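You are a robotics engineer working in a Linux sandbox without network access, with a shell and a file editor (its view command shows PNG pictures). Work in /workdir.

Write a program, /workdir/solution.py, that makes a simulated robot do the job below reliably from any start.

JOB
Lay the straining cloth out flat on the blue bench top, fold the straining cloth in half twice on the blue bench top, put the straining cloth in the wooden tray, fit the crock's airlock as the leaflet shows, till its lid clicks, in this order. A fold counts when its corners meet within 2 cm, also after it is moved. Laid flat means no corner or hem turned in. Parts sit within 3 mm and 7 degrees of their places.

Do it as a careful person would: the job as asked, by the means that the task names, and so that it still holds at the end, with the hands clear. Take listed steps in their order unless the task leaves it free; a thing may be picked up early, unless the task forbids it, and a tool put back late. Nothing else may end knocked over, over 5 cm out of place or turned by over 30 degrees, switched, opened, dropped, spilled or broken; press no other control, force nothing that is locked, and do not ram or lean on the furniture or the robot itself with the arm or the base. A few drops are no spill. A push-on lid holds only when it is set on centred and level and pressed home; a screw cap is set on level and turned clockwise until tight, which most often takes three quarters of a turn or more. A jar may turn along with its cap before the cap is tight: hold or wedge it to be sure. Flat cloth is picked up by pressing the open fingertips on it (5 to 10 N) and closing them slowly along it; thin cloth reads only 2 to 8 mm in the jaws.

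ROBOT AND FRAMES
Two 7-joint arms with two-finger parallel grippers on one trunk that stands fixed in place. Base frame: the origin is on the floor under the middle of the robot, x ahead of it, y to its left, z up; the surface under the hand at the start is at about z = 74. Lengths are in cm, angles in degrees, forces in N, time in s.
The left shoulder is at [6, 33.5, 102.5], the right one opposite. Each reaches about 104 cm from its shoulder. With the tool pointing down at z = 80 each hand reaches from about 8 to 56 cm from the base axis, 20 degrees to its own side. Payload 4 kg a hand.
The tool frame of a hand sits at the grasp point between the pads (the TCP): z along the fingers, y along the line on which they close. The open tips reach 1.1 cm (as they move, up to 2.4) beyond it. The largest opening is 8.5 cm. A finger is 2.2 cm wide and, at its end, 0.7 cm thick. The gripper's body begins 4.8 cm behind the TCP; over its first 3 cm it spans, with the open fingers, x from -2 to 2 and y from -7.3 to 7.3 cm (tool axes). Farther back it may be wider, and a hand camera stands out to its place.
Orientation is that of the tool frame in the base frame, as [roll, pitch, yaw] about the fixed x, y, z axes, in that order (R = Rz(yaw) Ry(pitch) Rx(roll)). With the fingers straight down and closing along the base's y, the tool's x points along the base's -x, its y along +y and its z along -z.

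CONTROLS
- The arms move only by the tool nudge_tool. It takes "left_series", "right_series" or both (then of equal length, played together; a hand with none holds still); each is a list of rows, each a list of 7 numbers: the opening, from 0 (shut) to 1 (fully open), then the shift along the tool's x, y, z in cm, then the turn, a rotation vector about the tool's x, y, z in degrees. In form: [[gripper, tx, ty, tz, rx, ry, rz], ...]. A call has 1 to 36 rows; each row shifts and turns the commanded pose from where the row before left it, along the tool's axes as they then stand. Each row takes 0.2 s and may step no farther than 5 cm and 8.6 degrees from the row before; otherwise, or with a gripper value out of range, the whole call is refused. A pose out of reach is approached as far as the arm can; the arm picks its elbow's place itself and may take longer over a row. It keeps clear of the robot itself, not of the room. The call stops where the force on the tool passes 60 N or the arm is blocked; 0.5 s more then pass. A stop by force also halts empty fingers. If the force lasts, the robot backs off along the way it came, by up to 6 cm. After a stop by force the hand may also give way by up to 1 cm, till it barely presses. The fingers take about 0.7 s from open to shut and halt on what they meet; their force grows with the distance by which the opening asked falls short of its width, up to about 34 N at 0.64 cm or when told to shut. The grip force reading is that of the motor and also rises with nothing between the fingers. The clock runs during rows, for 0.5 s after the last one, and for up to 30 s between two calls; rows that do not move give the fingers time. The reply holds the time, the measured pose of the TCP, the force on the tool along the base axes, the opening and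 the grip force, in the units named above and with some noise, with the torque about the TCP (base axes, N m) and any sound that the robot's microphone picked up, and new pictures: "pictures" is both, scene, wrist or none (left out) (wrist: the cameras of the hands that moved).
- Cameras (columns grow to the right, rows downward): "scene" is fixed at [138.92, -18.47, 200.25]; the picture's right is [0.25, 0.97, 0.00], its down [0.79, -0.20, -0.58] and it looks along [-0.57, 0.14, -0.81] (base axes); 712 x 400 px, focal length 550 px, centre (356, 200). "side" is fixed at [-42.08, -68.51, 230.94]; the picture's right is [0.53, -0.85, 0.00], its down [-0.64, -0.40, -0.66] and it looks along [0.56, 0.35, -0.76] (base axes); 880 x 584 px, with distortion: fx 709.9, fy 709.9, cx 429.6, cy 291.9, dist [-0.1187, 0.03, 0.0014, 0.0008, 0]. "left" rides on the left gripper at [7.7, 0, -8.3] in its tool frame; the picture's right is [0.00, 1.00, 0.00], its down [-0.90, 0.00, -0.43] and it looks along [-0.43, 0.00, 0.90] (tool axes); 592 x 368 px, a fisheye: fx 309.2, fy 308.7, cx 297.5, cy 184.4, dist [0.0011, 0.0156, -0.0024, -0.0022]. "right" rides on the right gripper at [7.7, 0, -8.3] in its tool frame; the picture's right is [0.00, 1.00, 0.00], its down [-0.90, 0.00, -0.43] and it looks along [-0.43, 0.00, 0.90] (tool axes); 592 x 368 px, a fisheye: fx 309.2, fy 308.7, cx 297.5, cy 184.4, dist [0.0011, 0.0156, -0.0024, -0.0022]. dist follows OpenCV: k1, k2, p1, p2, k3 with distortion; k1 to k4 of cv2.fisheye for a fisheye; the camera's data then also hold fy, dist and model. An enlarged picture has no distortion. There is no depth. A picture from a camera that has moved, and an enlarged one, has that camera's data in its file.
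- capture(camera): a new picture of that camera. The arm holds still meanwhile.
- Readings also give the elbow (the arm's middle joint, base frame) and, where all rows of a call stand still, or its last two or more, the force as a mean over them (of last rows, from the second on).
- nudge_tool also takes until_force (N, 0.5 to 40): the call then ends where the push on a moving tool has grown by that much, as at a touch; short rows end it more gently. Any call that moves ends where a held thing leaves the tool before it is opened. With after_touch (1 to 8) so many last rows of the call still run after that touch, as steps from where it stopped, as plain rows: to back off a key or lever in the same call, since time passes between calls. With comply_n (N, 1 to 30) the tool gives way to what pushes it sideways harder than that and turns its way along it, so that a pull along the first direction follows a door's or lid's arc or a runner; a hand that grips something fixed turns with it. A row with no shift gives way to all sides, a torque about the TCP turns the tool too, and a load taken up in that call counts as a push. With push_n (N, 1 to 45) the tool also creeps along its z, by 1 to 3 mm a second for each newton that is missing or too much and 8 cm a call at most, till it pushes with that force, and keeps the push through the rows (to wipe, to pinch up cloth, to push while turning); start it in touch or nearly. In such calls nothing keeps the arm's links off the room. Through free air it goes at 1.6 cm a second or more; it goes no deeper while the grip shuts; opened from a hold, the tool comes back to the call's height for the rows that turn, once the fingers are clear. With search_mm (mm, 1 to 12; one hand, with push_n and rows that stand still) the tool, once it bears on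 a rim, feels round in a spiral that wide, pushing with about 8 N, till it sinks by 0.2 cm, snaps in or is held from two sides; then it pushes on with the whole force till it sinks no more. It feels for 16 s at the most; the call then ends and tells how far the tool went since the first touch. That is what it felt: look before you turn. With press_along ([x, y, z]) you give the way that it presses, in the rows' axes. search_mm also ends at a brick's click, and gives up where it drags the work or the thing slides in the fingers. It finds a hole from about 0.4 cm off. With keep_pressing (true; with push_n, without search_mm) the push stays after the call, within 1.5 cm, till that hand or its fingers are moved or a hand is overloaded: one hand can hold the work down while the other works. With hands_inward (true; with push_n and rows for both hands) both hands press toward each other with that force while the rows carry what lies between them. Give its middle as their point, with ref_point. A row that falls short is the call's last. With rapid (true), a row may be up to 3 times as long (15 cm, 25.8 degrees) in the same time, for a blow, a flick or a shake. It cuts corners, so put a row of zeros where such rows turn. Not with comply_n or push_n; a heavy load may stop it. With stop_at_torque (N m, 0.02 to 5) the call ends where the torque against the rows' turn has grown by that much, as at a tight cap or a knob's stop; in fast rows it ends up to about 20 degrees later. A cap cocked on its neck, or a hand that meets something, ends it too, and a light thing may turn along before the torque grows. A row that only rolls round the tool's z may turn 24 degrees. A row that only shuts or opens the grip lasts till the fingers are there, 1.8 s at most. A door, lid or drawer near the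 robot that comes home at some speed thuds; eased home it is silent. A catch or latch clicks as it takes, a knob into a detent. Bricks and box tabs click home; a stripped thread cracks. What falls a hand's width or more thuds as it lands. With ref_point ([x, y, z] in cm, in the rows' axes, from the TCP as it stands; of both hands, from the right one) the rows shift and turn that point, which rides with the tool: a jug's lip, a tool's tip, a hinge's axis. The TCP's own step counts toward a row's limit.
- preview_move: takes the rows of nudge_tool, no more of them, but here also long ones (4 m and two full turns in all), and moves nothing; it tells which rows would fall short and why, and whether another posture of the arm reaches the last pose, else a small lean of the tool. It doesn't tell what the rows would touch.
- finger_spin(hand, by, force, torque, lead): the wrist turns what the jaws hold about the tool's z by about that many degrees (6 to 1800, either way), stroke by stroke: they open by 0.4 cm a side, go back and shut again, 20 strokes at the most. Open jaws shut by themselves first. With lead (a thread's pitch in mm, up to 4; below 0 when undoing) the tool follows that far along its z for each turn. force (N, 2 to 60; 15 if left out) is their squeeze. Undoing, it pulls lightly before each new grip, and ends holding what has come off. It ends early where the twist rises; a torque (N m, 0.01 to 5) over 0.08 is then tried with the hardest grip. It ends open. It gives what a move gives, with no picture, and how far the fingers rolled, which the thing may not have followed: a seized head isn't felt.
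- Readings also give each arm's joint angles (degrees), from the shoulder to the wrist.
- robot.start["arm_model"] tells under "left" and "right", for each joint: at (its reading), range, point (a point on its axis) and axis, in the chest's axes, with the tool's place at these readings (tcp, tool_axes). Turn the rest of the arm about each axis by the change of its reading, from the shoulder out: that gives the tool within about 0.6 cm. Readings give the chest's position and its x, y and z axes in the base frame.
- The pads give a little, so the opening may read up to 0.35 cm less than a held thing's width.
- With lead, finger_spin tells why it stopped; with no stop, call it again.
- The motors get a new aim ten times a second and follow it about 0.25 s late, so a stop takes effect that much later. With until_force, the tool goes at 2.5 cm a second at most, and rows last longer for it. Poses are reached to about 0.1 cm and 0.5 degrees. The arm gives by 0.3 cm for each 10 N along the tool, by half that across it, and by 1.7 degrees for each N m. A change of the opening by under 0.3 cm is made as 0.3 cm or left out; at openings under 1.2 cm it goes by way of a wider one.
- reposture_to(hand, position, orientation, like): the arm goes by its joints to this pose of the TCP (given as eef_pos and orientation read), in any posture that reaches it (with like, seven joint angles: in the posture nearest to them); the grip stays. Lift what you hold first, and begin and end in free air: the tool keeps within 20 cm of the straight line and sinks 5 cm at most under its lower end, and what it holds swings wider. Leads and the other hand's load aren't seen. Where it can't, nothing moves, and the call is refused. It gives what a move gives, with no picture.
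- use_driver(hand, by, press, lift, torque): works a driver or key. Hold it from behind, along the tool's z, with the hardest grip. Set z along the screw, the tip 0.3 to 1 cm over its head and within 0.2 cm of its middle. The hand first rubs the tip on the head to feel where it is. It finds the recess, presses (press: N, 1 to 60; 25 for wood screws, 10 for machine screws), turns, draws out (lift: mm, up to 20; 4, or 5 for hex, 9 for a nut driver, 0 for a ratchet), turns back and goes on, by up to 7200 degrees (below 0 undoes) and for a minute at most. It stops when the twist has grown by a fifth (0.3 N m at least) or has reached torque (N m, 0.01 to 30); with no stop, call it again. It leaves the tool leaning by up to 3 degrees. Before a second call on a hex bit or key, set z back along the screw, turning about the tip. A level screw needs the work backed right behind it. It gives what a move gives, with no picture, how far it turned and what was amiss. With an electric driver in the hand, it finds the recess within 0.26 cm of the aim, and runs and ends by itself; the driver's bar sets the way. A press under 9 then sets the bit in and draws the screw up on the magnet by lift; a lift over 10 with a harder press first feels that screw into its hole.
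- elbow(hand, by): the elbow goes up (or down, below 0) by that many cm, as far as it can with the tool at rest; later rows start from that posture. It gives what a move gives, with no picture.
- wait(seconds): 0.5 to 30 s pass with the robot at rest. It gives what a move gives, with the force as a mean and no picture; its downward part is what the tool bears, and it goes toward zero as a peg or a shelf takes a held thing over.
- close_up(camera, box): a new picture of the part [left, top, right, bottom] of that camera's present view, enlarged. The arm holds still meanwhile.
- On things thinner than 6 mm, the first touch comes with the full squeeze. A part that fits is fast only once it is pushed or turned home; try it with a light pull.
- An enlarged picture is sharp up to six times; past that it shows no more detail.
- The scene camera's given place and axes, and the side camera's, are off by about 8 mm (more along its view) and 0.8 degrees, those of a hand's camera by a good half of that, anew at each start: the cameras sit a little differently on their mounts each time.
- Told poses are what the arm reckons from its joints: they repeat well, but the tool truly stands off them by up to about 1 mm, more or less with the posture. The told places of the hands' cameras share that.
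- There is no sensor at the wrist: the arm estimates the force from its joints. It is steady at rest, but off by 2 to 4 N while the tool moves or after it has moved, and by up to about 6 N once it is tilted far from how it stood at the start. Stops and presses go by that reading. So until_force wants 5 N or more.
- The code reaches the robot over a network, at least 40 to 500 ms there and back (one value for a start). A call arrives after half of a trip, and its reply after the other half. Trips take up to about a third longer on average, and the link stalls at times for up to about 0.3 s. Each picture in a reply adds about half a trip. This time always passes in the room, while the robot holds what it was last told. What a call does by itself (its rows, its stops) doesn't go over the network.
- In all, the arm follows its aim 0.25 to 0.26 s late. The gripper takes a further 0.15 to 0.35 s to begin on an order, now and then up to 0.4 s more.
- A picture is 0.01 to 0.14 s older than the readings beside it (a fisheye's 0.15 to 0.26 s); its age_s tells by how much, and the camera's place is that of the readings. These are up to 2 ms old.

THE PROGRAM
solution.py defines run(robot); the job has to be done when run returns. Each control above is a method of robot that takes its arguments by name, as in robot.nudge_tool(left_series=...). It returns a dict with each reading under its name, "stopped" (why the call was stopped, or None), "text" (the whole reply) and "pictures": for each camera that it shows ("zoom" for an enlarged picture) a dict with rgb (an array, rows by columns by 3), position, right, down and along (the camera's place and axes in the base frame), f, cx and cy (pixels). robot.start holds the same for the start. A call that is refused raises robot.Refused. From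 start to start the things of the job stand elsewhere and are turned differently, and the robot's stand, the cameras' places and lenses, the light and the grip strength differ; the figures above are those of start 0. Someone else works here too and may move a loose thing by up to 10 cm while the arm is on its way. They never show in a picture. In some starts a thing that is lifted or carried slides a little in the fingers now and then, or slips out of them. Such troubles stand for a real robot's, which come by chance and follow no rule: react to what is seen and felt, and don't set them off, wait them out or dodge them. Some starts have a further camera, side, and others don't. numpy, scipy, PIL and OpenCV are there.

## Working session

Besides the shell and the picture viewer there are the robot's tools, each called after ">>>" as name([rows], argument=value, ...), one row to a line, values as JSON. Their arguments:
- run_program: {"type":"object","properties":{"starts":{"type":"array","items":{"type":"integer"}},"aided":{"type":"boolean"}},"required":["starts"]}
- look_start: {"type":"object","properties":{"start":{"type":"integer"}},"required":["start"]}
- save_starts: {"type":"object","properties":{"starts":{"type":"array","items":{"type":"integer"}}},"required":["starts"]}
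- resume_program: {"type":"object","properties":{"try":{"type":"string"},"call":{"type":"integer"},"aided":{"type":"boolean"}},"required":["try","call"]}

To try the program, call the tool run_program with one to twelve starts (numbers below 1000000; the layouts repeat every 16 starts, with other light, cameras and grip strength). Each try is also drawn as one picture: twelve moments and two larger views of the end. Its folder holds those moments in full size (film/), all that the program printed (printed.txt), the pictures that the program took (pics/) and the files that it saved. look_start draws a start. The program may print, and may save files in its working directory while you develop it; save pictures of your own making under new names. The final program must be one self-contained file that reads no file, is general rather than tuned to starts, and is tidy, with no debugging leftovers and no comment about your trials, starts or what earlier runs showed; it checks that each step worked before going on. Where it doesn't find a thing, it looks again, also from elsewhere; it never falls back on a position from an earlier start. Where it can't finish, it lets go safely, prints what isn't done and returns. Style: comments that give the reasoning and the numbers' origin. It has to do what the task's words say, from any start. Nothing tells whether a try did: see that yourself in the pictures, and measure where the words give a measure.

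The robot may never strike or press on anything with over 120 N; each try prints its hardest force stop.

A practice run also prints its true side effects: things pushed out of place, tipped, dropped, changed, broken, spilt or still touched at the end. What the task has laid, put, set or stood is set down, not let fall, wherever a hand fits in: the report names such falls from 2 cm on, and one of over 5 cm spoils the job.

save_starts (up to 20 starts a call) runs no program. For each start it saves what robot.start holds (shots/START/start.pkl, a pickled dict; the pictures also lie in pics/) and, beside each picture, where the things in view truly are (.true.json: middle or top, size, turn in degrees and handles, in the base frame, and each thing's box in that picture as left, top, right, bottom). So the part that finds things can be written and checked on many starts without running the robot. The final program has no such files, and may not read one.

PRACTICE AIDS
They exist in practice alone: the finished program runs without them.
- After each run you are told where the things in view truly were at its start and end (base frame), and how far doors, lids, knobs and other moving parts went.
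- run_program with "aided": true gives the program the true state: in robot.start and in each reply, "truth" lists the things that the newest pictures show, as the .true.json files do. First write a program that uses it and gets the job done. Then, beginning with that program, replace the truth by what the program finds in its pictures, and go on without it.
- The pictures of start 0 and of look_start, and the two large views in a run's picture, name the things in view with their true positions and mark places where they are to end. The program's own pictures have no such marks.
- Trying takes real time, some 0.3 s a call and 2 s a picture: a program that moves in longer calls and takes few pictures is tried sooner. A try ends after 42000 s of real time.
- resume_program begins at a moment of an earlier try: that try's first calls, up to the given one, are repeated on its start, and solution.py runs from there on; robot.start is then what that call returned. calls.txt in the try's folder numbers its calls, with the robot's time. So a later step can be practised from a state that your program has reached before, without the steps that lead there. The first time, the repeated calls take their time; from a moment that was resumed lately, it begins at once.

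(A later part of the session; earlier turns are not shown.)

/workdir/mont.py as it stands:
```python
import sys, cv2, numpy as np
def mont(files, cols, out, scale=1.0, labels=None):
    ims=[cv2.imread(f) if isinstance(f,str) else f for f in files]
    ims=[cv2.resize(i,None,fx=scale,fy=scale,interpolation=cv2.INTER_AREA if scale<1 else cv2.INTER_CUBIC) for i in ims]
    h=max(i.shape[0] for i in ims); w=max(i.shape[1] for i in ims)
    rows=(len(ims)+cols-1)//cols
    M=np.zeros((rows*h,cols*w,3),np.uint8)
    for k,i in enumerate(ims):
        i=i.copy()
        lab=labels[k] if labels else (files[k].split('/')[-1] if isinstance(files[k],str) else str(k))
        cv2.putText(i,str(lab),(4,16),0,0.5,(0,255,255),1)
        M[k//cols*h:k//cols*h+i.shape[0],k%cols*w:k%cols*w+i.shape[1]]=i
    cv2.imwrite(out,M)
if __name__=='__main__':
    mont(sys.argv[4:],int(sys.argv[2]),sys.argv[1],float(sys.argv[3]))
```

View /workdir/v/left0.png

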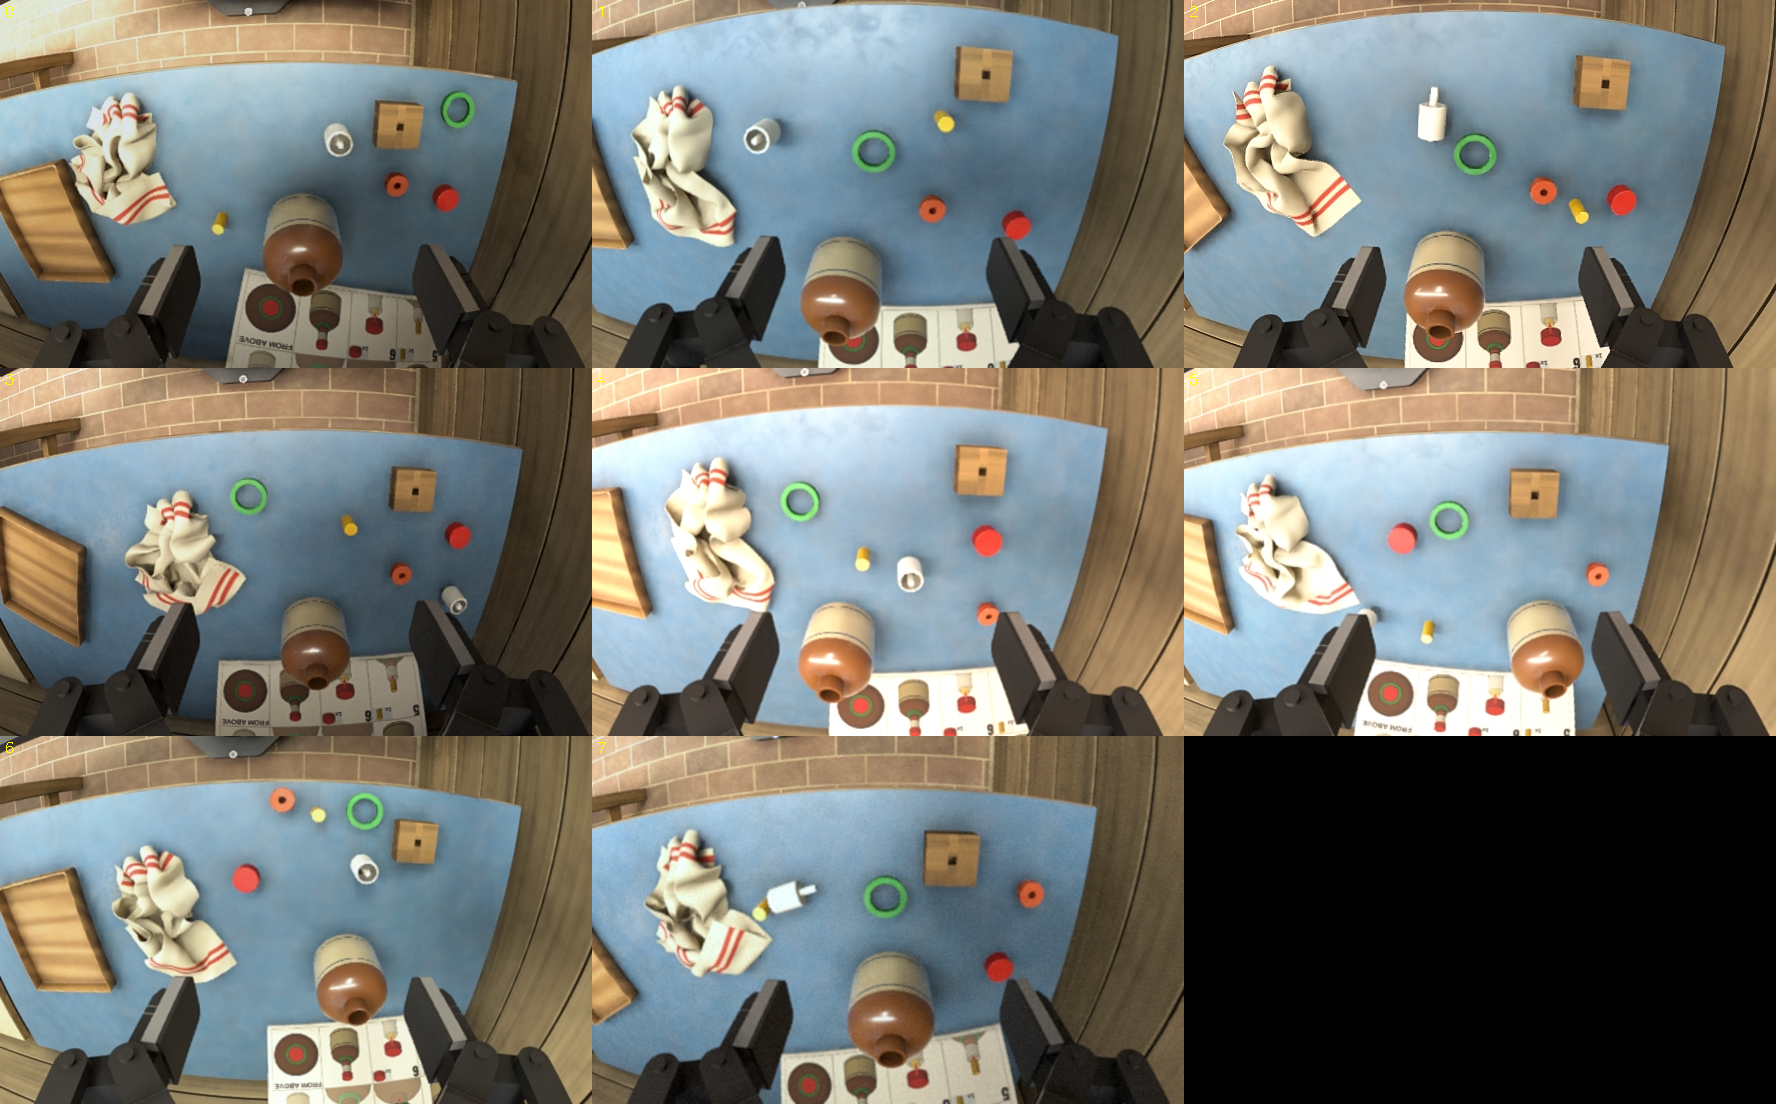

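View /workdir/v/right0.png

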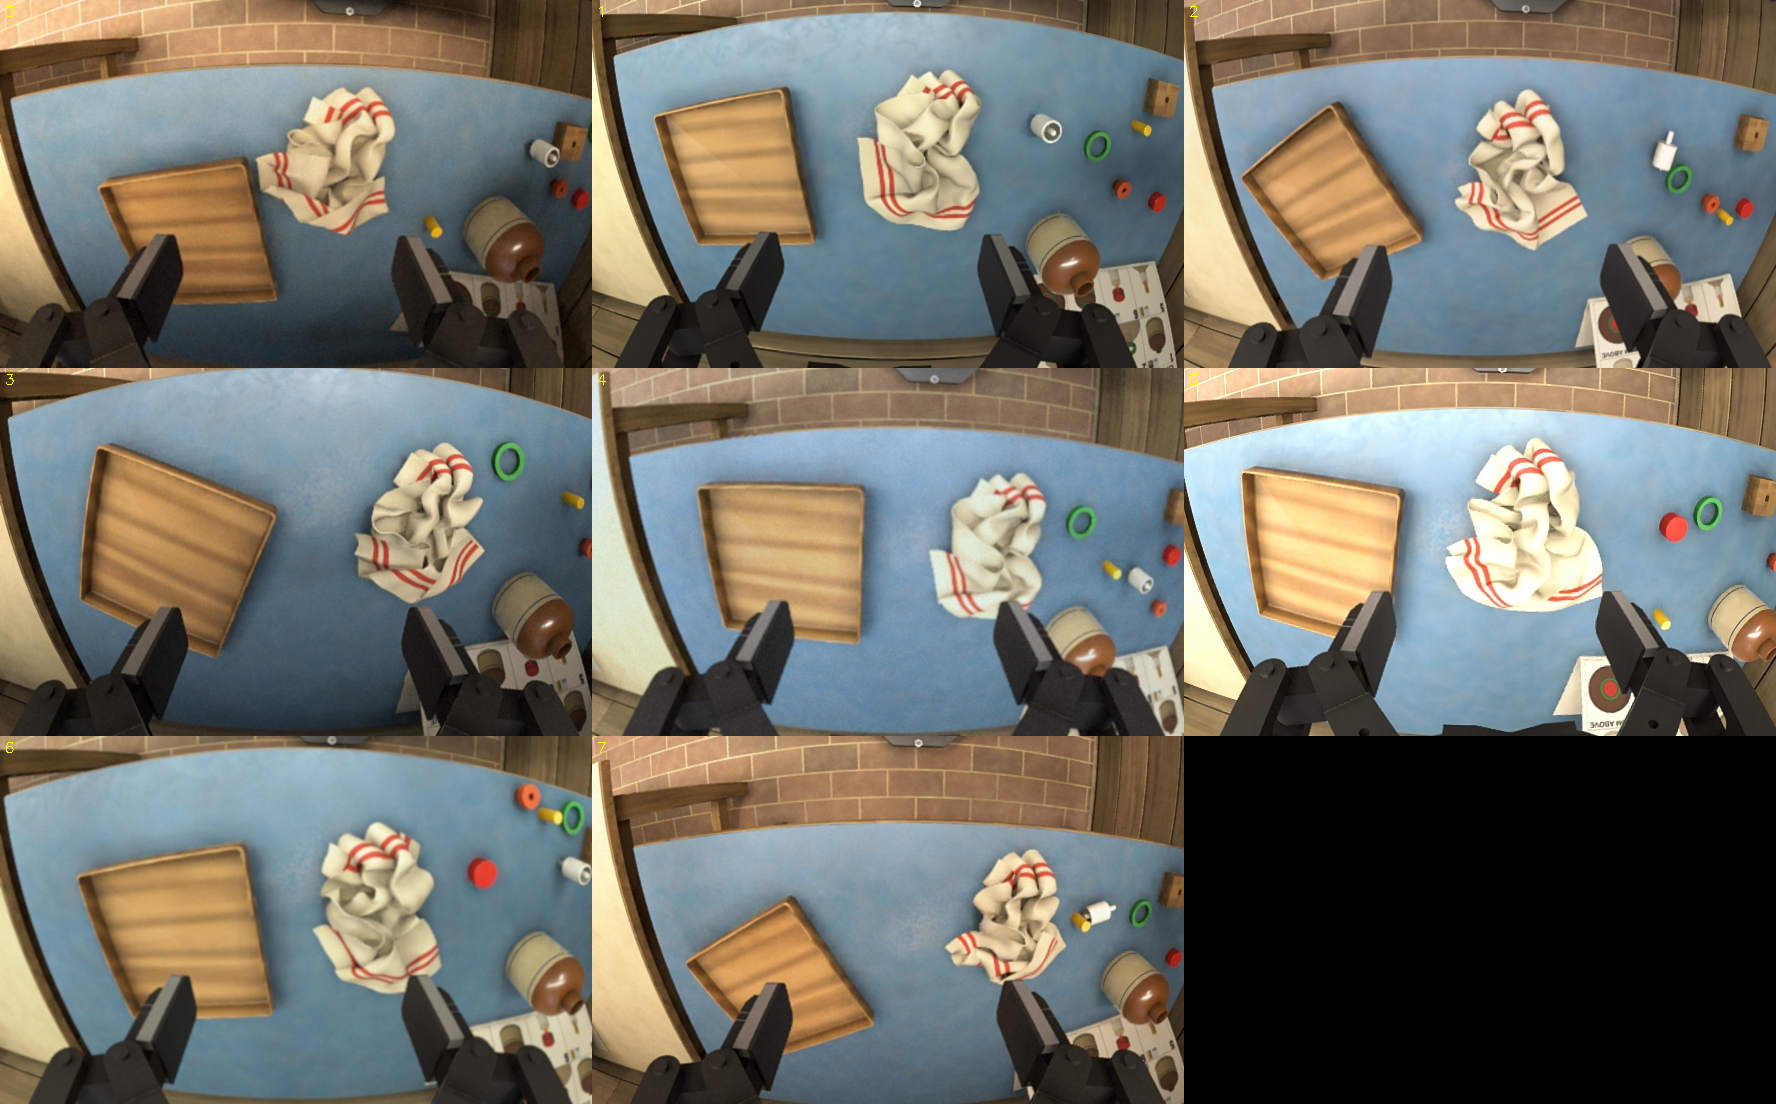

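View /workdir/v/side1.png

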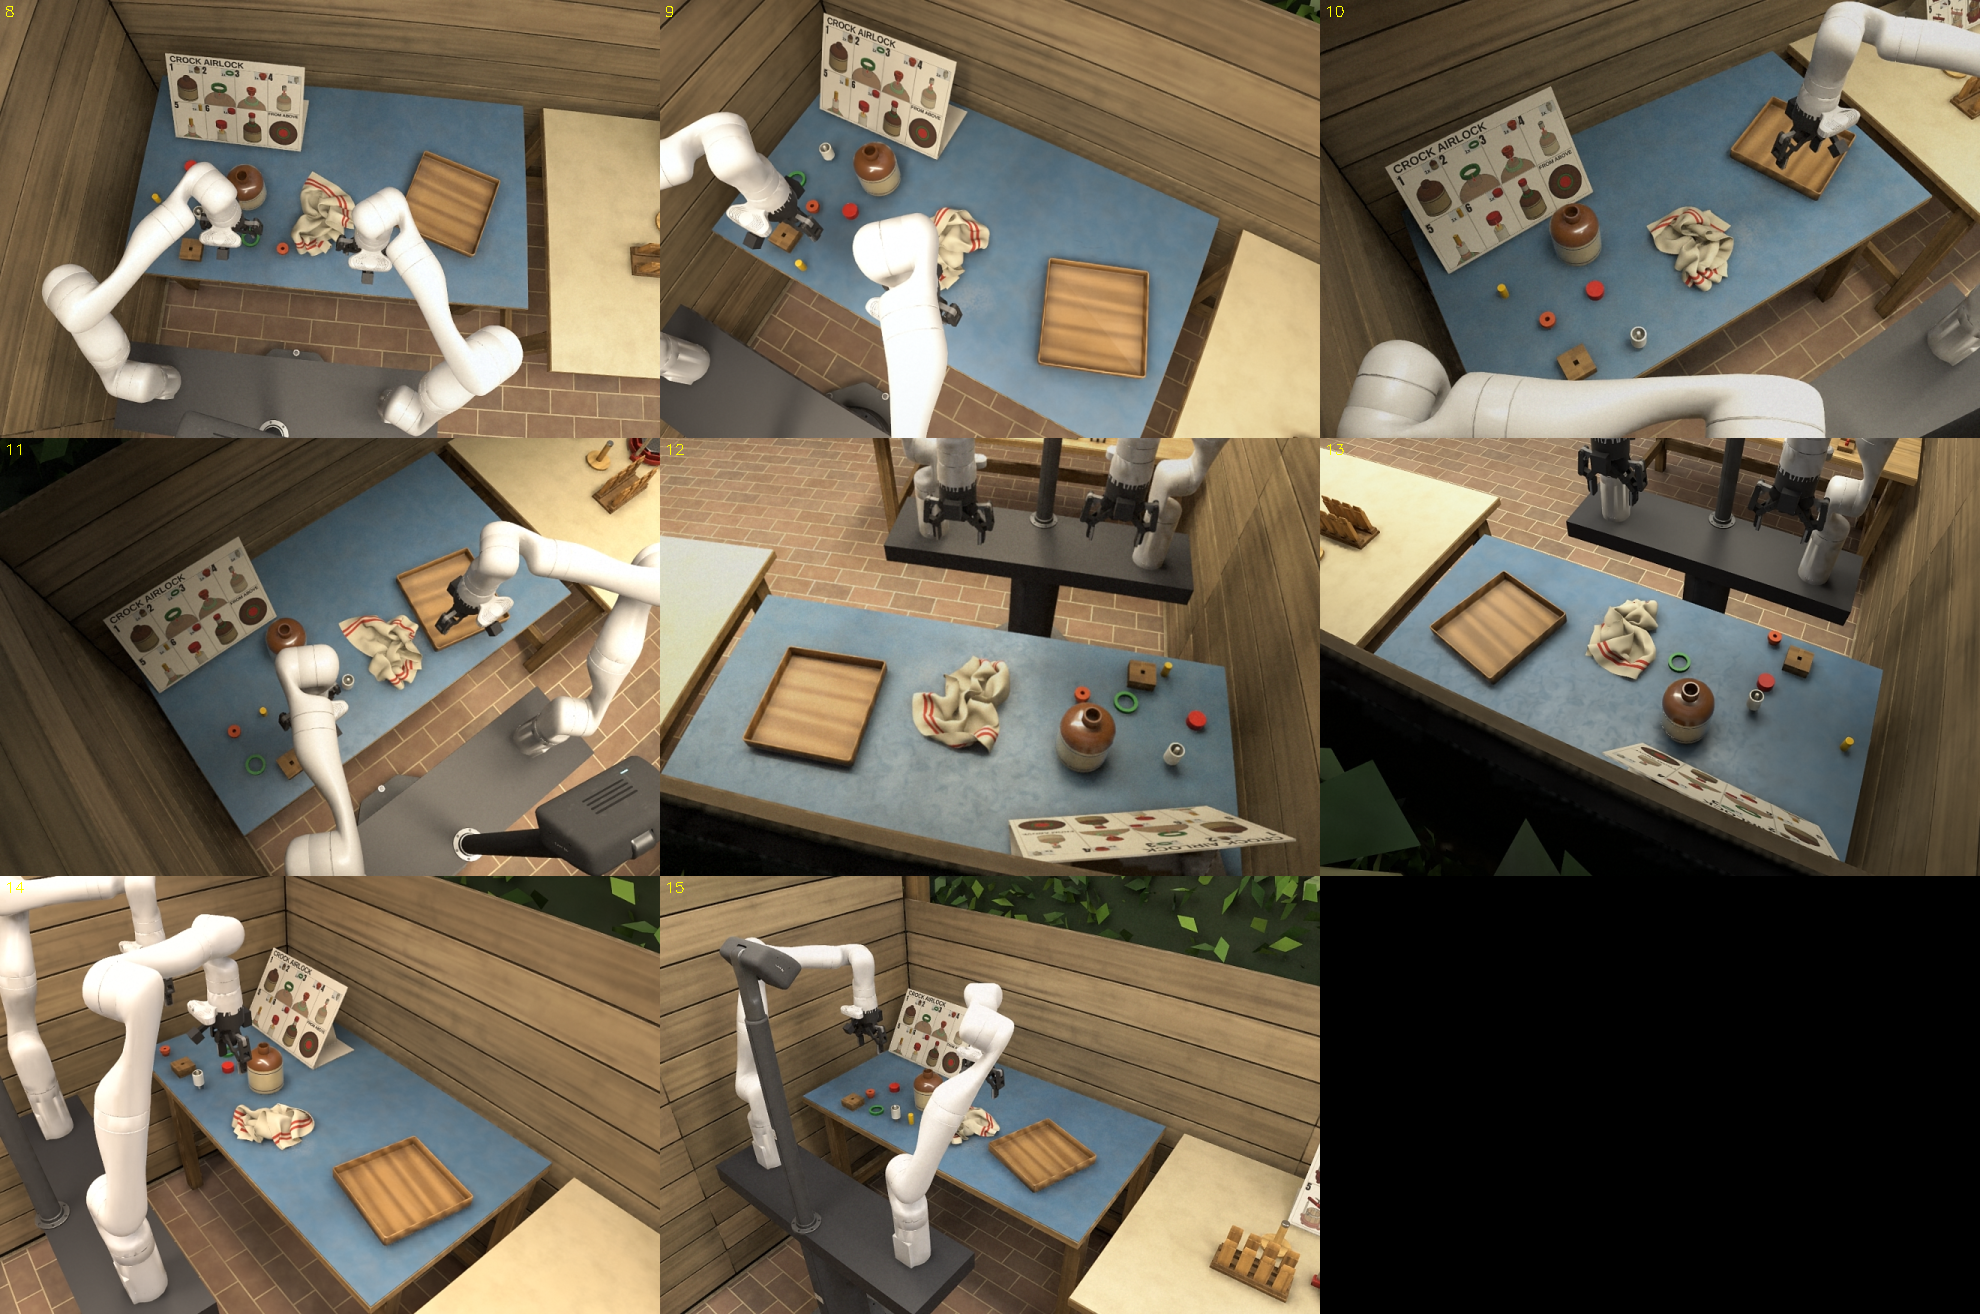

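```bash
cd /workdir; python3 -c "
import json,pickle,glob
for s in range(16):
    d=pickle.load(open('shots/%d/start.pkl'%s,'rb'))
    T={}
    for f in glob.glob('shots/%d/pics/*.true.json'%s):
        for t in json.load(open(f))['things']:
            T[t['name']+('_top' if 'top' in t else '')]=t
    print('==',s,list(d['pictures']),d['left_eef_pos'],d['right_eef_pos'],d['chest position'])
    for k,t in T.items():
        if 'cloth' in k: print('  ',k,t['centre'],t['own_corners'],t['top_z'],t['lies_open'])
        else: print('  ',k,t.get('centre',t.get('top')),t['size'],t['yaw'] if 'top' in k or 'block' in k else '',t.get('tilt') or '')
"
```

```text
== 0 ['scene', 'right', 'left', 'side'] [42.64, 17.24, 109.72] [41.95, -18.85, 108.36] [-0.01, -0.0, 102.48]
   straining cloth [51.3, -13.0, 76.1] [[45.2, -5.8, 74.1], [41.4, -16.4, 74.7], [50.7, -24.7, 74.1], [53.1, -5.4, 75.2]] 80.2 0.23
   blue bench top_top [72.0, -9.9, 74.0] [124.0, 68.0] -90.0 
   wooden tray_top [65.2, -36.8, 74.4] [24.4, 25.4] -82.0 
   cider crock [62.9, 17.5, 81.6] [11.5, 11.5, 15.2]  
   green neck ring [42.8, 41.2, 74.5] [5.5, 5.5, 1.1]  
   rubber bung [54.8, 31.9, 75.4] [3.5, 3.5, 2.8]  
   airlock cup [47.1, 22.2, 77.5] [3.4, 3.4, 7.0]  
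   yellow float [61.8, 4.2, 76.0] [1.8, 1.8, 4.0]  
   red airlock lid [57.8, 41.7, 75.1] [4.1, 4.1, 2.2]  
   drilled block [45.5, 31.1, 75.5] [6.4, 6.4, 3.0] -90.0 
   wooden tray [65.2, -36.8, 75.7] [26.0, 27.0, 3.5]  
== 1 ['scene', 'right', 'left', 'side'] [45.63, 29.55, 104.59] [45.01, -9.32, 110.94] [-0.01, 0.0, 102.49]
   straining cloth [52.8, -3.6, 75.9] [[45.9, 2.5, 74.1], [41.3, -6.2, 75.3], [51.2, -14.3, 74.3], [64.1, 1.9, 74.1]] 81.2 0.31
   blue bench top_top [67.0, 0.1, 74.0] [124.0, 68.0] -90.0 
   wooden tray_top [57.0, -36.4, 74.4] [24.4, 25.4] -85.0 
   cider crock [70.9, 22.9, 81.6] [11.5, 11.5, 15.2]  
   green neck ring [51.2, 27.7, 74.5] [5.5, 5.5, 1.1]  
   rubber bung [59.1, 35.7, 75.4] [3.5, 3.5, 2.8]  
   airlock cup [47.7, 14.1, 77.5] [3.4, 3.4, 7.0]  
   yellow float [46.6, 36.5, 76.0] [1.8, 1.8, 4.0]  
   red airlock lid [62.7, 49.5, 75.1] [4.1, 4.1, 2.2]  
   drilled block [40.5, 41.1, 75.5] [6.4, 6.4, 3.0] -90.0 
== 2 ['scene', 'right', 'left', 'side'] [50.23, 20.79, 104.73] [43.18, -15.84, 111.58] [0.02, 0.0, 102.48]
   straining cloth [54.4, -10.2, 76.0] [[45.7, -6.3, 74.1], [44.2, -15.3, 77.3], [58.0, -20.3, 74.1], [63.6, 2.7, 74.1]] 81.7 0.29
   blue bench top_top [72.0, -4.9, 74.0] [124.0, 68.0] -90.0 
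   wooden tray_top [60.4, -44.0, 74.4] [24.4, 25.4] -63.0 
   cider crock [74.3, 15.8, 81.6] [11.5, 11.5, 15.2]  
   green neck ring [55.9, 20.1, 74.5] [5.5, 5.5, 1.1]  
   rubber bung [60.6, 29.5, 75.4] [3.5, 3.5, 2.8]  
   airlock cup [50.2, 14.8, 75.7] [3.4, 3.4, 7.0]  90
   yellow float [64.0, 35.2, 76.0] [1.8, 1.8, 4.0]  
   red airlock lid [62.7, 42.4, 75.1] [4.1, 4.1, 2.2]  
   drilled block [45.5, 36.1, 75.5] [6.4, 6.4, 3.0] -90.0 
== 3 ['scene', 'right', 'left', 'side'] [41.95, 18.7, 111.71] [50.68, -19.59, 105.38] [-0.0, -0.0, 102.47]
   straining cloth [57.8, -1.9, 76.2] [[50.2, 4.1, 74.1], [47.2, -5.3, 76.2], [59.1, -11.5, 74.1], [57.9, 4.8, 76.3]] 80.6 0.23
   blue bench top_top [72.0, -4.9, 74.0] [124.0, 68.0] -90.0 
   wooden tray_top [62.3, -39.1, 74.4] [24.4, 25.4] -114.0 
   cider crock [71.4, 21.3, 81.6] [11.5, 11.5, 15.2]  
   green neck ring [47.1, 11.1, 74.5] [5.5, 5.5, 1.1]  
   rubber bung [60.1, 36.0, 75.4] [3.5, 3.5, 2.8]  
   airlock cup [64.5, 46.6, 77.5] [3.4, 3.4, 7.0]  
   yellow float [51.4, 26.3, 76.0] [1.8, 1.8, 4.0]  
   red airlock lid [53.3, 46.1, 75.1] [4.1, 4.1, 2.2]  
   wooden tray [62.3, -39.1, 75.7] [26.0, 27.0, 3.5]  
   drilled block [45.5, 36.1, 75.5] [6.4, 6.4, 3.0] -90.0 
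== 4 ['scene', 'right', 'left', 'side'] [46.15, 28.65, 108.19] [43.4, -15.26, 108.83] [-0.0, 0.02, 102.49]
   straining cloth [55.4, 0.8, 75.9] [[48.2, 7.1, 74.1], [43.9, -2.7, 75.1], [55.7, -9.5, 74.1], [66.9, 6.8, 74.1]] 80.8 0.29
   blue bench top_top [72.0, 0.1, 74.0] [124.0, 68.0] -90.0 
   wooden tray_top [57.8, -32.9, 74.4] [24.4, 25.4] -94.0 
   cider crock [73.3, 20.7, 81.6] [11.5, 11.5, 15.2]  
   green neck ring [50.2, 16.3, 74.5] [5.5, 5.5, 1.1]  
   rubber bung [69.1, 45.4, 75.4] [3.5, 3.5, 2.8]  
   airlock cup [59.9, 31.8, 77.5] [3.4, 3.4, 7.0]  
   yellow float [58.6, 25.2, 76.0] [1.8, 1.8, 4.0]  
   red airlock lid [56.1, 43.5, 75.1] [4.1, 4.1, 2.2]  
   drilled block [45.5, 41.1, 75.5] [6.4, 6.4, 3.0] -90.0 
   wooden tray [57.8, -32.9, 75.7] [26.0, 27.0, 3.5]  
== 5 ['scene', 'right', 'left', 'side'] [42.54, 33.86, 109.29] [45.53, -6.83, 105.35] [-0.01, 0.0, 102.47]
   straining cloth [53.7, -0.9, 75.8] [[45.0, 3.2, 74.1], [43.0, -6.2, 76.1], [56.5, -12.4, 74.1], [65.0, 12.4, 74.1]] 80.1 0.32
   blue bench top_top [72.0, 0.1, 74.0] [124.0, 68.0] -90.0 
   wooden tray_top [58.2, -33.1, 74.4] [24.4, 25.4] -102.0 
   cider crock [69.8, 44.1, 81.6] [11.5, 11.5, 15.2]  
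   green neck ring [49.8, 29.3, 74.5] [5.5, 5.5, 1.1]  
   rubber bung [58.3, 52.4, 75.4] [3.5, 3.5, 2.8]  
   airlock cup [66.3, 14.4, 77.5] [3.4, 3.4, 7.0]  
   yellow float [69.4, 24.7, 76.0] [1.8, 1.8, 4.0]  
   red airlock lid [52.3, 22.2, 75.1] [4.1, 4.1, 2.2]  
   drilled block [45.5, 41.1, 75.5] [6.4, 6.4, 3.0] -90.0 
   wooden tray [58.2, -33.1, 75.7] [26.0, 27.0, 3.5]  
== 6 ['scene', 'right', 'left', 'side'] [40.01, 22.66, 113.38] [44.23, -12.54, 105.48] [0.01, 0.0, 102.49]
   straining cloth [53.9, -1.6, 76.0] [[45.5, 1.9, 74.1], [44.0, -8.4, 75.9], [57.1, -10.2, 74.2], [64.2, 11.7, 74.1]] 80.9 0.28
   blue bench top_top [67.0, 0.1, 74.0] [124.0, 68.0] -90.0 
   wooden tray_top [58.8, -30.5, 74.4] [24.4, 25.4] -84.0 
   cider crock [63.5, 31.7, 81.6] [11.5, 11.5, 15.2]  
   green neck ring [36.4, 32.9, 74.5] [5.5, 5.5, 1.1]  
   rubber bung [34.9, 20.5, 75.4] [3.5, 3.5, 2.8]  
   airlock cup [44.6, 32.6, 77.5] [3.4, 3.4, 7.0]  
   yellow float [37.0, 25.7, 76.0] [1.8, 1.8, 4.0]  
   red airlock lid [47.3, 14.7, 75.1] [4.1, 4.1, 2.2]  
   wooden tray [58.8, -30.5, 75.7] [26.0, 27.0, 3.5]  
   drilled block [40.5, 41.1, 75.5] [6.4, 6.4, 3.0] -90.0 
== 7 ['scene', 'right', 'left', 'side'] [49.24, 38.82, 104.44] [44.63, -10.92, 109.56] [-0.0, 0.01, 102.48]
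   straining cloth [58.1, 9.5, 76.1] [[50.3, 13.6, 74.1], [47.1, 5.1, 75.0], [62.4, -2.1, 74.1], [58.1, 13.5, 77.2]] 81.2 0.24
   blue bench top_top [77.0, 5.1, 74.0] [124.0, 68.0] -90.0 
   wooden tray_top [70.4, -31.6, 74.4] [24.4, 25.4] -63.0 
   cider crock [70.5, 38.8, 81.6] [11.5, 11.5, 15.2]  
   green neck ring [56.1, 38.1, 74.5] [5.5, 5.5, 1.1]  
   rubber bung [54.9, 57.5, 75.4] [3.5, 3.5, 2.8]  
   airlock cup [55.3, 25.8, 75.7] [3.4, 3.4, 7.0]  90
   yellow float [57.1, 21.6, 76.0] [1.8, 1.8, 4.0]  
   red airlock lid [67.2, 55.2, 75.1] [4.1, 4.1, 2.2]  
   drilled block [50.5, 46.1, 75.5] [6.4, 6.4, 3.0] -90.0 
== 8 ['scene', 'right', 'left', 'side'] [44.19, 12.57, 106.9] [41.38, -20.04, 109.58] [0.0, -0.0, 102.5]
   straining cloth [58.8, -7.7, 75.9] [[52.9, 0.0, 74.1], [48.4, -9.8, 74.9], [57.3, -18.0, 74.1], [75.3, -3.1, 74.1]] 80.4 0.28
   blue bench top_top [72.0, -9.9, 74.0] [124.0, 68.0] -90.0 
   wooden tray_top [68.0, -46.7, 74.4] [24.4, 25.4] -108.0 
   cider crock [66.0, 16.4, 81.6] [11.5, 11.5, 15.2]  
   green neck ring [51.3, 13.7, 74.5] [5.5, 5.5, 1.1]  
   rubber bung [48.4, 3.2, 75.4] [3.5, 3.5, 2.8]  
   airlock cup [56.6, 29.8, 77.5] [3.4, 3.4, 7.0]  
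   yellow float [60.9, 45.1, 76.0] [1.8, 1.8, 4.0]  
   red airlock lid [72.8, 36.0, 75.1] [4.1, 4.1, 2.2]  
   drilled block [45.5, 31.1, 75.5] [6.4, 6.4, 3.0] -90.0 
== 9 ['scene', 'right', 'left', 'side'] [44.12, 12.95, 105.31] [41.34, -20.07, 109.44] [-0.01, -0.02, 102.48]
   straining cloth [62.7, -8.9, 75.9] [[54.6, -5.9, 74.1], [53.5, -15.1, 75.2], [69.6, -15.1, 74.1], [62.3, -5.8, 77.5]] 80.7 0.25
   blue bench top_top [72.0, -9.9, 74.0] [124.0, 68.0] -90.0 
   wooden tray_top [64.2, -51.4, 74.4] [24.4, 25.4] -71.0 
   cider crock [73.4, 18.1, 81.6] [11.5, 11.5, 15.2]  
   green neck ring [61.3, 39.7, 74.5] [5.5, 5.5, 1.1]  
   rubber bung [56.4, 29.4, 75.4] [3.5, 3.5, 2.8]  
   airlock cup [72.1, 35.0, 77.5] [3.4, 3.4, 7.0]  
   yellow float [40.8, 22.2, 76.0] [1.8, 1.8, 4.0]  
   red airlock lid [60.4, 19.6, 75.1] [4.1, 4.1, 2.2]  
   drilled block [45.5, 31.1, 75.5] [6.4, 6.4, 3.0] -90.0 
== 10 ['scene', 'right', 'left', 'side'] [27.31, 60.6, 110.88] [51.56, -17.1, 103.34] [-0.0, -0.01, 102.48]
   straining cloth [57.2, 2.2, 76.0] [[51.5, 8.8, 74.1], [46.3, 0.5, 74.7], [57.9, -9.2, 74.1], [69.0, 9.3, 74.1]] 81.0 0.25
   blue bench top_top [72.0, 0.1, 74.0] [124.0, 68.0] -90.0 
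   wooden tray_top [69.7, -39.5, 74.4] [24.4, 25.4] -66.0 
   cider crock [72.6, 26.8, 81.6] [11.5, 11.5, 15.2]  
   green neck ring [42.8, 49.8, 74.5] [5.5, 5.5, 1.1]  
   rubber bung [57.8, 42.0, 75.4] [3.5, 3.5, 2.8]  
   airlock cup [43.1, 27.0, 77.5] [3.4, 3.4, 7.0]  
   yellow float [69.7, 47.9, 76.0] [1.8, 1.8, 4.0]  
   red airlock lid [59.3, 29.2, 75.1] [4.1, 4.1, 2.2]  
   wooden tray [69.7, -39.5, 75.7] [26.0, 27.0, 3.5]  
   drilled block [45.5, 41.1, 75.5] [6.4, 6.4, 3.0] -90.0 
== 11 ['scene', 'right', 'left', 'side'] [42.45, 17.62, 109.32] [39.86, -23.02, 110.8] [0.02, -0.0, 102.49]
   straining cloth [50.9, -17.3, 76.0] [[44.8, -9.6, 74.1], [40.7, -20.8, 75.3], [51.9, -28.4, 74.1], [67.4, -10.0, 74.1]] 81.0 0.28
   blue bench top_top [67.0, -14.9, 74.0] [124.0, 68.0] -90.0 
   wooden tray_top [53.0, -43.3, 74.4] [24.4, 25.4] -102.0 
   cider crock [69.7, 7.4, 81.6] [11.5, 11.5, 15.2]  
   green neck ring [46.3, 34.5, 74.5] [5.5, 5.5, 1.1]  
   rubber bung [57.3, 34.2, 75.4] [3.5, 3.5, 2.8]  
   airlock cup [49.8, -0.1, 77.5] [3.4, 3.4, 7.0]  
   yellow float [57.2, 24.3, 76.0] [1.8, 1.8, 4.0]  
   red airlock lid [49.4, 8.1, 75.1] [4.1, 4.1, 2.2]  
   drilled block [40.5, 26.1, 75.5] [6.4, 6.4, 3.0] -90.0 
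   wooden tray [53.0, -43.3, 75.7] [26.0, 27.0, 3.5]  
== 12 ['scene', 'right', 'left', 'side'] [42.78, 16.92, 109.75] [43.42, -15.09, 104.85] [0.01, -0.01, 102.48]
   straining cloth [65.4, -8.4, 76.0] [[58.0, -1.4, 74.1], [53.0, -10.4, 75.5], [65.7, -21.6, 74.1], [77.4, -1.4, 74.1]] 80.6 0.29
   blue bench top_top [77.0, -9.9, 74.0] [124.0, 68.0] -90.0 
   wooden tray_top [73.8, -43.1, 74.4] [24.4, 25.4] -89.0 
   cider crock [72.3, 18.3, 81.6] [11.5, 11.5, 15.2]  
   green neck ring [58.4, 27.7, 74.5] [5.5, 5.5, 1.1]  
   rubber bung [59.2, 17.2, 75.4] [3.5, 3.5, 2.8]  
   airlock cup [71.9, 37.9, 77.5] [3.4, 3.4, 7.0]  
   yellow float [47.8, 37.1, 76.0] [1.8, 1.8, 4.0]  
   red airlock lid [60.5, 44.2, 75.1] [4.1, 4.1, 2.2]  
   drilled block [50.5, 31.1, 75.5] [6.4, 6.4, 3.0] -90.0 
== 13 ['scene', 'right', 'left', 'side'] [40.27, 22.17, 113.18] [44.01, -13.14, 113.14] [-0.01, 0.01, 102.48]
   straining cloth [49.6, -8.1, 76.0] [[42.3, -3.0, 74.1], [39.2, -12.9, 74.6], [50.9, -17.3, 74.1], [59.8, -2.0, 74.1]] 81.3 0.26
   blue bench top_top [67.0, -4.9, 74.0] [124.0, 68.0] -90.0 
   wooden tray_top [62.3, -40.5, 74.4] [24.4, 25.4] -105.0 
   cider crock [67.6, 15.7, 81.6] [11.5, 11.5, 15.2]  
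   green neck ring [52.9, 8.3, 74.5] [5.5, 5.5, 1.1]  
   rubber bung [36.0, 28.5, 75.4] [3.5, 3.5, 2.8]  
   airlock cup [57.7, 29.1, 77.5] [3.4, 3.4, 7.0]  
   yellow float [58.7, 52.3, 76.0] [1.8, 1.8, 4.0]  
   red airlock lid [49.8, 30.2, 75.1] [4.1, 4.1, 2.2]  
   drilled block [40.5, 36.1, 75.5] [6.4, 6.4, 3.0] -90.0 
== 14 ['scene', 'right', 'left', 'side'] [41.77, 19.29, 112.76] [43.49, -14.91, 109.32] [0.01, 0.01, 102.49]
   straining cloth [58.0, -6.4, 76.0] [[55.2, 2.0, 74.1], [47.2, -4.5, 74.3], [55.0, -16.2, 74.1], [63.0, -7.8, 80.3]] 81.7 0.24
   blue bench top_top [77.0, -4.9, 74.0] [124.0, 68.0] -90.0 
   wooden tray_top [70.7, -47.9, 74.4] [24.4, 25.4] -100.0 
   cider crock [68.7, 12.4, 81.6] [11.5, 11.5, 15.2]  
   green neck ring [67.8, 36.2, 74.5] [5.5, 5.5, 1.1]  
   rubber bung [49.8, 49.2, 75.4] [3.5, 3.5, 2.8]  
   airlock cup [50.2, 23.8, 77.5] [3.4, 3.4, 7.0]  
   yellow float [68.2, 42.7, 76.0] [1.8, 1.8, 4.0]  
   red airlock lid [62.8, 27.1, 75.1] [4.1, 4.1, 2.2]  
   drilled block [50.5, 36.1, 75.5] [6.4, 6.4, 3.0] -90.0 
== 15 ['scene', 'right', 'left', 'side'] [42.4, 17.9, 107.08] [48.39, -24.79, 103.3] [-0.01, -0.03, 102.49]
   straining cloth [59.5, -7.4, 75.8] [[51.7, -1.5, 74.1], [48.5, -12.0, 76.1], [63.0, -19.4, 74.1], [71.8, 3.8, 74.1]] 79.7 0.31
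   wooden tray_top [63.3, -39.1, 74.4] [24.4, 25.4] -110.0 
   cider crock [64.2, 12.6, 81.6] [11.5, 11.5, 15.2]  
   green neck ring [48.0, 25.6, 74.5] [5.5, 5.5, 1.1]  
   rubber bung [53.7, 34.9, 75.4] [3.5, 3.5, 2.8]  
   airlock cup [48.0, 14.8, 77.5] [3.4, 3.4, 7.0]  
   yellow float [50.6, 9.8, 76.0] [1.8, 1.8, 4.0]  
   red airlock lid [63.3, 31.0, 75.1] [4.1, 4.1, 2.2]  
   wooden tray [63.3, -39.1, 75.7] [26.0, 27.0, 3.5]  
   drilled block [45.5, 36.1, 75.5] [6.4, 6.4, 3.0] -90.0 
```

```bash
cd /workdir; mkdir -p dev; cat > dev/base.py <<'E'
import math
import numpy as np
import cv2
from scipy.spatial.transform import Rotation as Rot

def rot_of(rpy):
    return Rot.from_euler('xyz', rpy, degrees=True).as_matrix()

def down(yaw=0.0, tilt=0.0):
    """fingers down; yaw 0: camera on robot's side. tilt>0: fingers point toward -tool x (away from the camera's side)"""
    return (Rot.from_euler('z', yaw, degrees=True) * Rot.from_euler('y', 180 - tilt, degrees=True)).as_matrix()

class Bot:
    def __init__(s, robot):
        s.r = robot; s.last = robot.start
        s.g = {h: min(1, s.last[h + '_finger_gap'] / 8.5) for h in ('left', 'right')}
    def pose(s, h):
        return np.array(s.last[h + '_eef_pos'], float), rot_of(s.last[h + '_orientation'])
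    def rows(s, h, p, R, g=None, step=4.0, turn=8.0, n=None):
        p0, R0 = s.pose(h)
        p = np.array(p, float)
        rv = Rot.from_matrix(R0.T @ R).as_rotvec()
        if n is None:
            n = max(1, math.ceil(np.linalg.norm(p - p0) / step), math.ceil(np.degrees(np.linalg.norm(rv)) / turn))
        out = []; Rc = R0
        g = s.g[h] if g is None else g
        for i in range(n):
            d = Rc.T @ (p - p0) / n
            out.append([float(g)] + [float(x) for x in d] + [float(x) for x in np.degrees(rv / n)])
            Rc = Rc @ Rot.from_rotvec(rv / n).as_matrix()
        s.g[h] = g
        return out
    def move(s, h, p, R, g=None, step=4.0, **kw):
        rows = s.rows(h, p, R, g, step)
        for i in range(0, len(rows), 36):
            s.last = s.r.nudge_tool(**{h + '_series': rows[i:i + 36]}, **kw)
        return s.last
def truth(rep):
    T = {}
    for t in rep['truth']:
        T[t['name'] + ('_top' if 'top' in t else '')] = t
    return T
E
cat > dev/e1.py <<'E'
def run(robot):
    b = Bot(robot)
    print(robot.start['truth'])
    T = truth(robot.start)
    r = robot.close_up(camera='side', box=[320,120,480,300])
    b.move('left', [58, 22, 106], down(0, 40))
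    print(b.last['text'])
    r = robot.capture(camera='left')
    print(r['text'])
    robot.close_up(camera='left', box=[150,60,450,260])
    b.move('left', [66, 22, 103], down(0, 35))
    r = robot.capture(camera='left')
    robot.close_up(camera='left', box=[150,20,450,220])
    b.move('left', [50, 25, 105], down(0, 0))
    for n in ['airlock cup','rubber bung','red airlock lid','yellow float','green neck ring','cider crock']:
        c = np.array(T[n]['centre'])
        z = T[n]['foot_top_z'][1]
        b.move('left', [c[0]+1, c[1], 100], down(0, 0))
        b.move('left', [c[0]+1, c[1], z+5], down(0, 0))
        r = robot.capture(camera='left')
        print(r['text'])
        robot.close_up(camera='left', box=[200,100,400,260])
        b.move('left', [c[0]+1, c[1], 100], down(0, 0))
E
cat dev/base.py dev/e1.py > solution.py
```

```text
(no output)
```

>>> run_program(starts=[0], aided=true)

```text
start 0: the program ran to its end; ended at 46 s after 38 calls; force stops 0; side effects: none; picture: runs/002_start0/film.png
truly, at the start (base frame, cm): straining cloth middle [51.3, -13.0, 76.1], its own corners [[45.2, -5.8, 74.1], [41.4, -16.4, 74.7], [50.7, -24.7, 74.1], [53.1, -5.4, 75.2]], 23% lying open; blue bench top top [72.0, -9.9, 74.0], turned -90.0 degrees; wooden tray top [65.2, -36.8, 74.4], turned -82.0 degrees; cider crock middle [62.9, 17.5, 81.6], turned -142.0 degrees; green neck ring middle [42.8, 41.2, 74.5], turned -165.0 degrees; rubber bung middle [54.8, 31.9, 75.4], turned 72.0 degrees; airlock cup middle [47.1, 22.2, 77.5], turned 139.0 degrees; yellow float middle [61.8, 4.2, 76.0], turned -25.0 degrees; red airlock lid middle [57.8, 41.7, 75.1], turned 44.0 degrees; drilled block middle [45.5, 31.1, 75.5], turned -90.0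 degrees; wooden tray middle [65.2, -36.8, 75.7], turned -82.0 degrees
truly, at the end (base frame, cm): straining cloth middle [51.3, -13.0, 76.1], its own corners [[45.2, -5.8, 74.1], [41.4, -16.4, 74.7], [50.7, -24.7, 74.1], [53.1, -5.4, 75.2]], 23% lying open; blue bench top top [72.0, -9.9, 74.0], turned -90.0 degrees; wooden tray top [65.2, -36.8, 74.4], turned -82.0 degrees; cider crock middle [62.9, 17.5, 81.6], turned -142.0 degrees; green neck ring middle [42.8, 41.2, 74.5], turned -165.0 degrees; rubber bung middle [54.8, 31.9, 75.4], turned 72.0 degrees; airlock cup middle [47.1, 22.2, 77.5], turned 139.0 degrees; yellow float middle [61.8, 4.2, 76.0], turned -25.0 degrees; red airlock lid middle [57.8, 41.7, 75.1], turned 44.0 degrees; airlock leaflet middle [87.3, 25.0, 87.3], turned -105.0 degrees; drilled block middle [45.5, 31.1, 75.5], turned -90.0 degrees; wooden tray middle [65.2, -36.8, 75.7], turned -82.0 degrees
[{'name': 'straining cloth', 'centre': [51.3, -13.0, 76.1], 'corners': [[40.0, -9.0, 74.8], [50.7, -24.7, 74.1], [55.4, -24.0, 75.1], [59.3, -3.7, 74.1]], 'top_z': 80.2, 'own_corners': [[45.2, -5.8, 74.1], [41.4, -16.4, 74.7], [50.7, -24.7, 74.1], [53.1, -5.4, 75.2]], 'lies_open': 0.23}, {'name': 'blue bench top', 'top': [72.0, -9.9, 74.0], 'size': [124.0, 68.0], 'yaw': -90.0}, {'name': 'wooden tray', 'top': [65.2, -36.8, 74.4], 'size': [24.4, 25.4], 'yaw': -82.0}, {'name': 'cider crock', 'centre': [62.9, 17.5, 81.6], 'size': [11.5, 11.5, 15.2], 'yaw': -142.0, 'tilt': 0, 'foot_top_z': [74.0, 89.2]}, {'name': 'green neck ring', 'centre': [42.8, 41.2, 74.5], 'size': [5.5, 5.5, 1.1], 'yaw': -165.0, 'tilt': 0, 'foot_top_z': [74.0, 75.1]}, {'name': 'rubber bung', 'centre': [54.8, 31.9, 75.4], 'size': [3.5, 3.5, 2.8], 'yaw': 72.0, 'tilt': 0, 'foot_top_z':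 [74.0, 76.8]}, {'name': 'airlock cup', 'centre': [47.1, 22.2, 77.5], 'size': [3.4, 3.4, 7.0], 'yaw': 139.0, 'tilt': 0, 'foot_top_z': [74.0, 81.0]}, {'name': 'yellow float', 'centre': [61.8, 4.2, 76.0], 'size': [1.8, 1.8, 4.0], 'yaw': -25.0, 'tilt': 0, 'foot_top_z': [74.0, 78.0]}, {'name': 'red airlock lid', 'centre': [57.8, 41.7, 75.1], 'size': [4.1, 4.1, 2.2], 'yaw': 44.0, 'tilt': 0, 'foot_top_z': [74.0, 76.2]}, {'name': 'drilled block', 'centre': [45.5, 31.1, 75.5], 'size': [6.4, 6.4, 3.0], 'yaw': -90.0, 'tilt': 0, 'foot_top_z': [74.0, 77.0]}, {'name': 'wooden tray', 'centre': [65.2, -36.8, 75.7], 'size': [26.0, 27.0, 3.5], 'yaw': -82.0, 'tilt': 0, 'foot_top_z': [74.0, 77.5]}]
time: 2.4
left_eef_pos: [58.01, 21.99, 106.06]
left_orientation: [-179.8, 39.7, -179.8]
left_contact_force: [-1.8, -1.5, 0.8]
left_ft_torque: [-0.18, 0.09, -0.05]
left_finger_gap: 8.52
left_gripper_force: 0.0
left_joint angles: [-0.7, 9.5, -22.2, 108.1, 34.7, 29.3, 134.3]
left_elbow: [12.71, 33.69, 143.99]
right_eef_pos: [41.94, -18.85, 108.37]
right_orientation: [-180.0, 0.1, 180.0]
right_contact_force: [0.3, -0.5, 0.0]
right_ft_torque: [0.13, 0.01, 0.11]
right_finger_gap: 8.52
right_gripper_force: 0.1
right_joint angles: [-21.2, 18.1, -58.0, 86.8, 15.4, 83.5, 142.7]
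right_elbow: [17.41, -38.31, 142.59]
left joints allow a turn about the tool's z of: [70.0, -360.0]
chest position: [-0.01, -0.0, 102.48]
chest axes: [[1.0, 0.0, 0.0], [0.0, 1.0, 0.0], [0.0, 0.0, 1.0]]
taken
taken
taken
taken
taken
taken
taken
```

```bash
cd /workdir; ls runs/002_start0 runs/002_start0/pics; cat runs/002_start0/calls.txt | cut -c1-200 | head -20
```

```text
runs/002_start0:
calls.txt
film
film.png
pics
printed.txt
solution.py

runs/002_start0/pics:
000_left.json
000_left.png
000_right.json
000_right.png
000_scene.json
000_scene.png
000_side.json
000_side.png
001_zoom.json
001_zoom.png
003_left.json
003_left.png
004_zoom.json
004_zoom.png
006_left.json
006_left.png
008_zoom.json
008_zoom.png
013_left.json
013_left.png
014_zoom.json
014_zoom.png
019_left.json
019_left.png
020_zoom.json
020_zoom.png
025_left.json
025_left.png
026_zoom.json
026_zoom.png
031_left.json
031_left.png
032_zoom.json
032_zoom.png
037_left.json
037_left.png
038_zoom.json
038_zoom.png
043_left.json
043_left.png
044_zoom.json
044_zoom.png
1 0.2 s close_up
2 2.4 s nudge_tool
3 2.7 s capture
4 3.2 s close_up
5 4.7 s nudge_tool
6 5.0 s capture
7 5.5 s close_up
8 7.5 s nudge_tool
9 8.8 s nudge_tool
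10 10.6 s nudge_tool
11 10.9 s capture
12 11.3 s close_up
13 13.3 s nudge_tool
14 14.9 s nudge_tool
15 16.7 s nudge_tool
16 17.0 s capture
17 17.4 s close_up
18 19.5 s nudge_tool
19 20.9 s nudge_tool
20 22.7 s nudge_tool
```

```bash
cd /workdir; python3 -c "
from mont import *
d='runs/002_start0/pics/'
ims=[cv2.rotate(cv2.imread(d+f),cv2.ROTATE_180) for f in ['003_left.png','004_zoom.png','006_left.png','008_zoom.png']]
print([i.shape for i in ims])
mont(ims,2,'v/a.png',1.3)
mont([d+'%03d_zoom.png'%i for i in (14,20,26,32,38,44)],3,'v/b.png',1)
"; cat runs/002_start0/pics/014_zoom.json
```

```text
[(368, 592, 3), (592, 592, 3), (368, 592, 3), (592, 592, 3)]
{"position": [40.43, 22.13, 94.3], "right": [-0.0033, 1.0, -0.0031], "down": [0.905, 0.0044, 0.4255], "along": [0.4255, -0.0014, -0.905], "f": 860.4, "cx": 287.7, "cy": 309.4, "age_s": 0.221}
```

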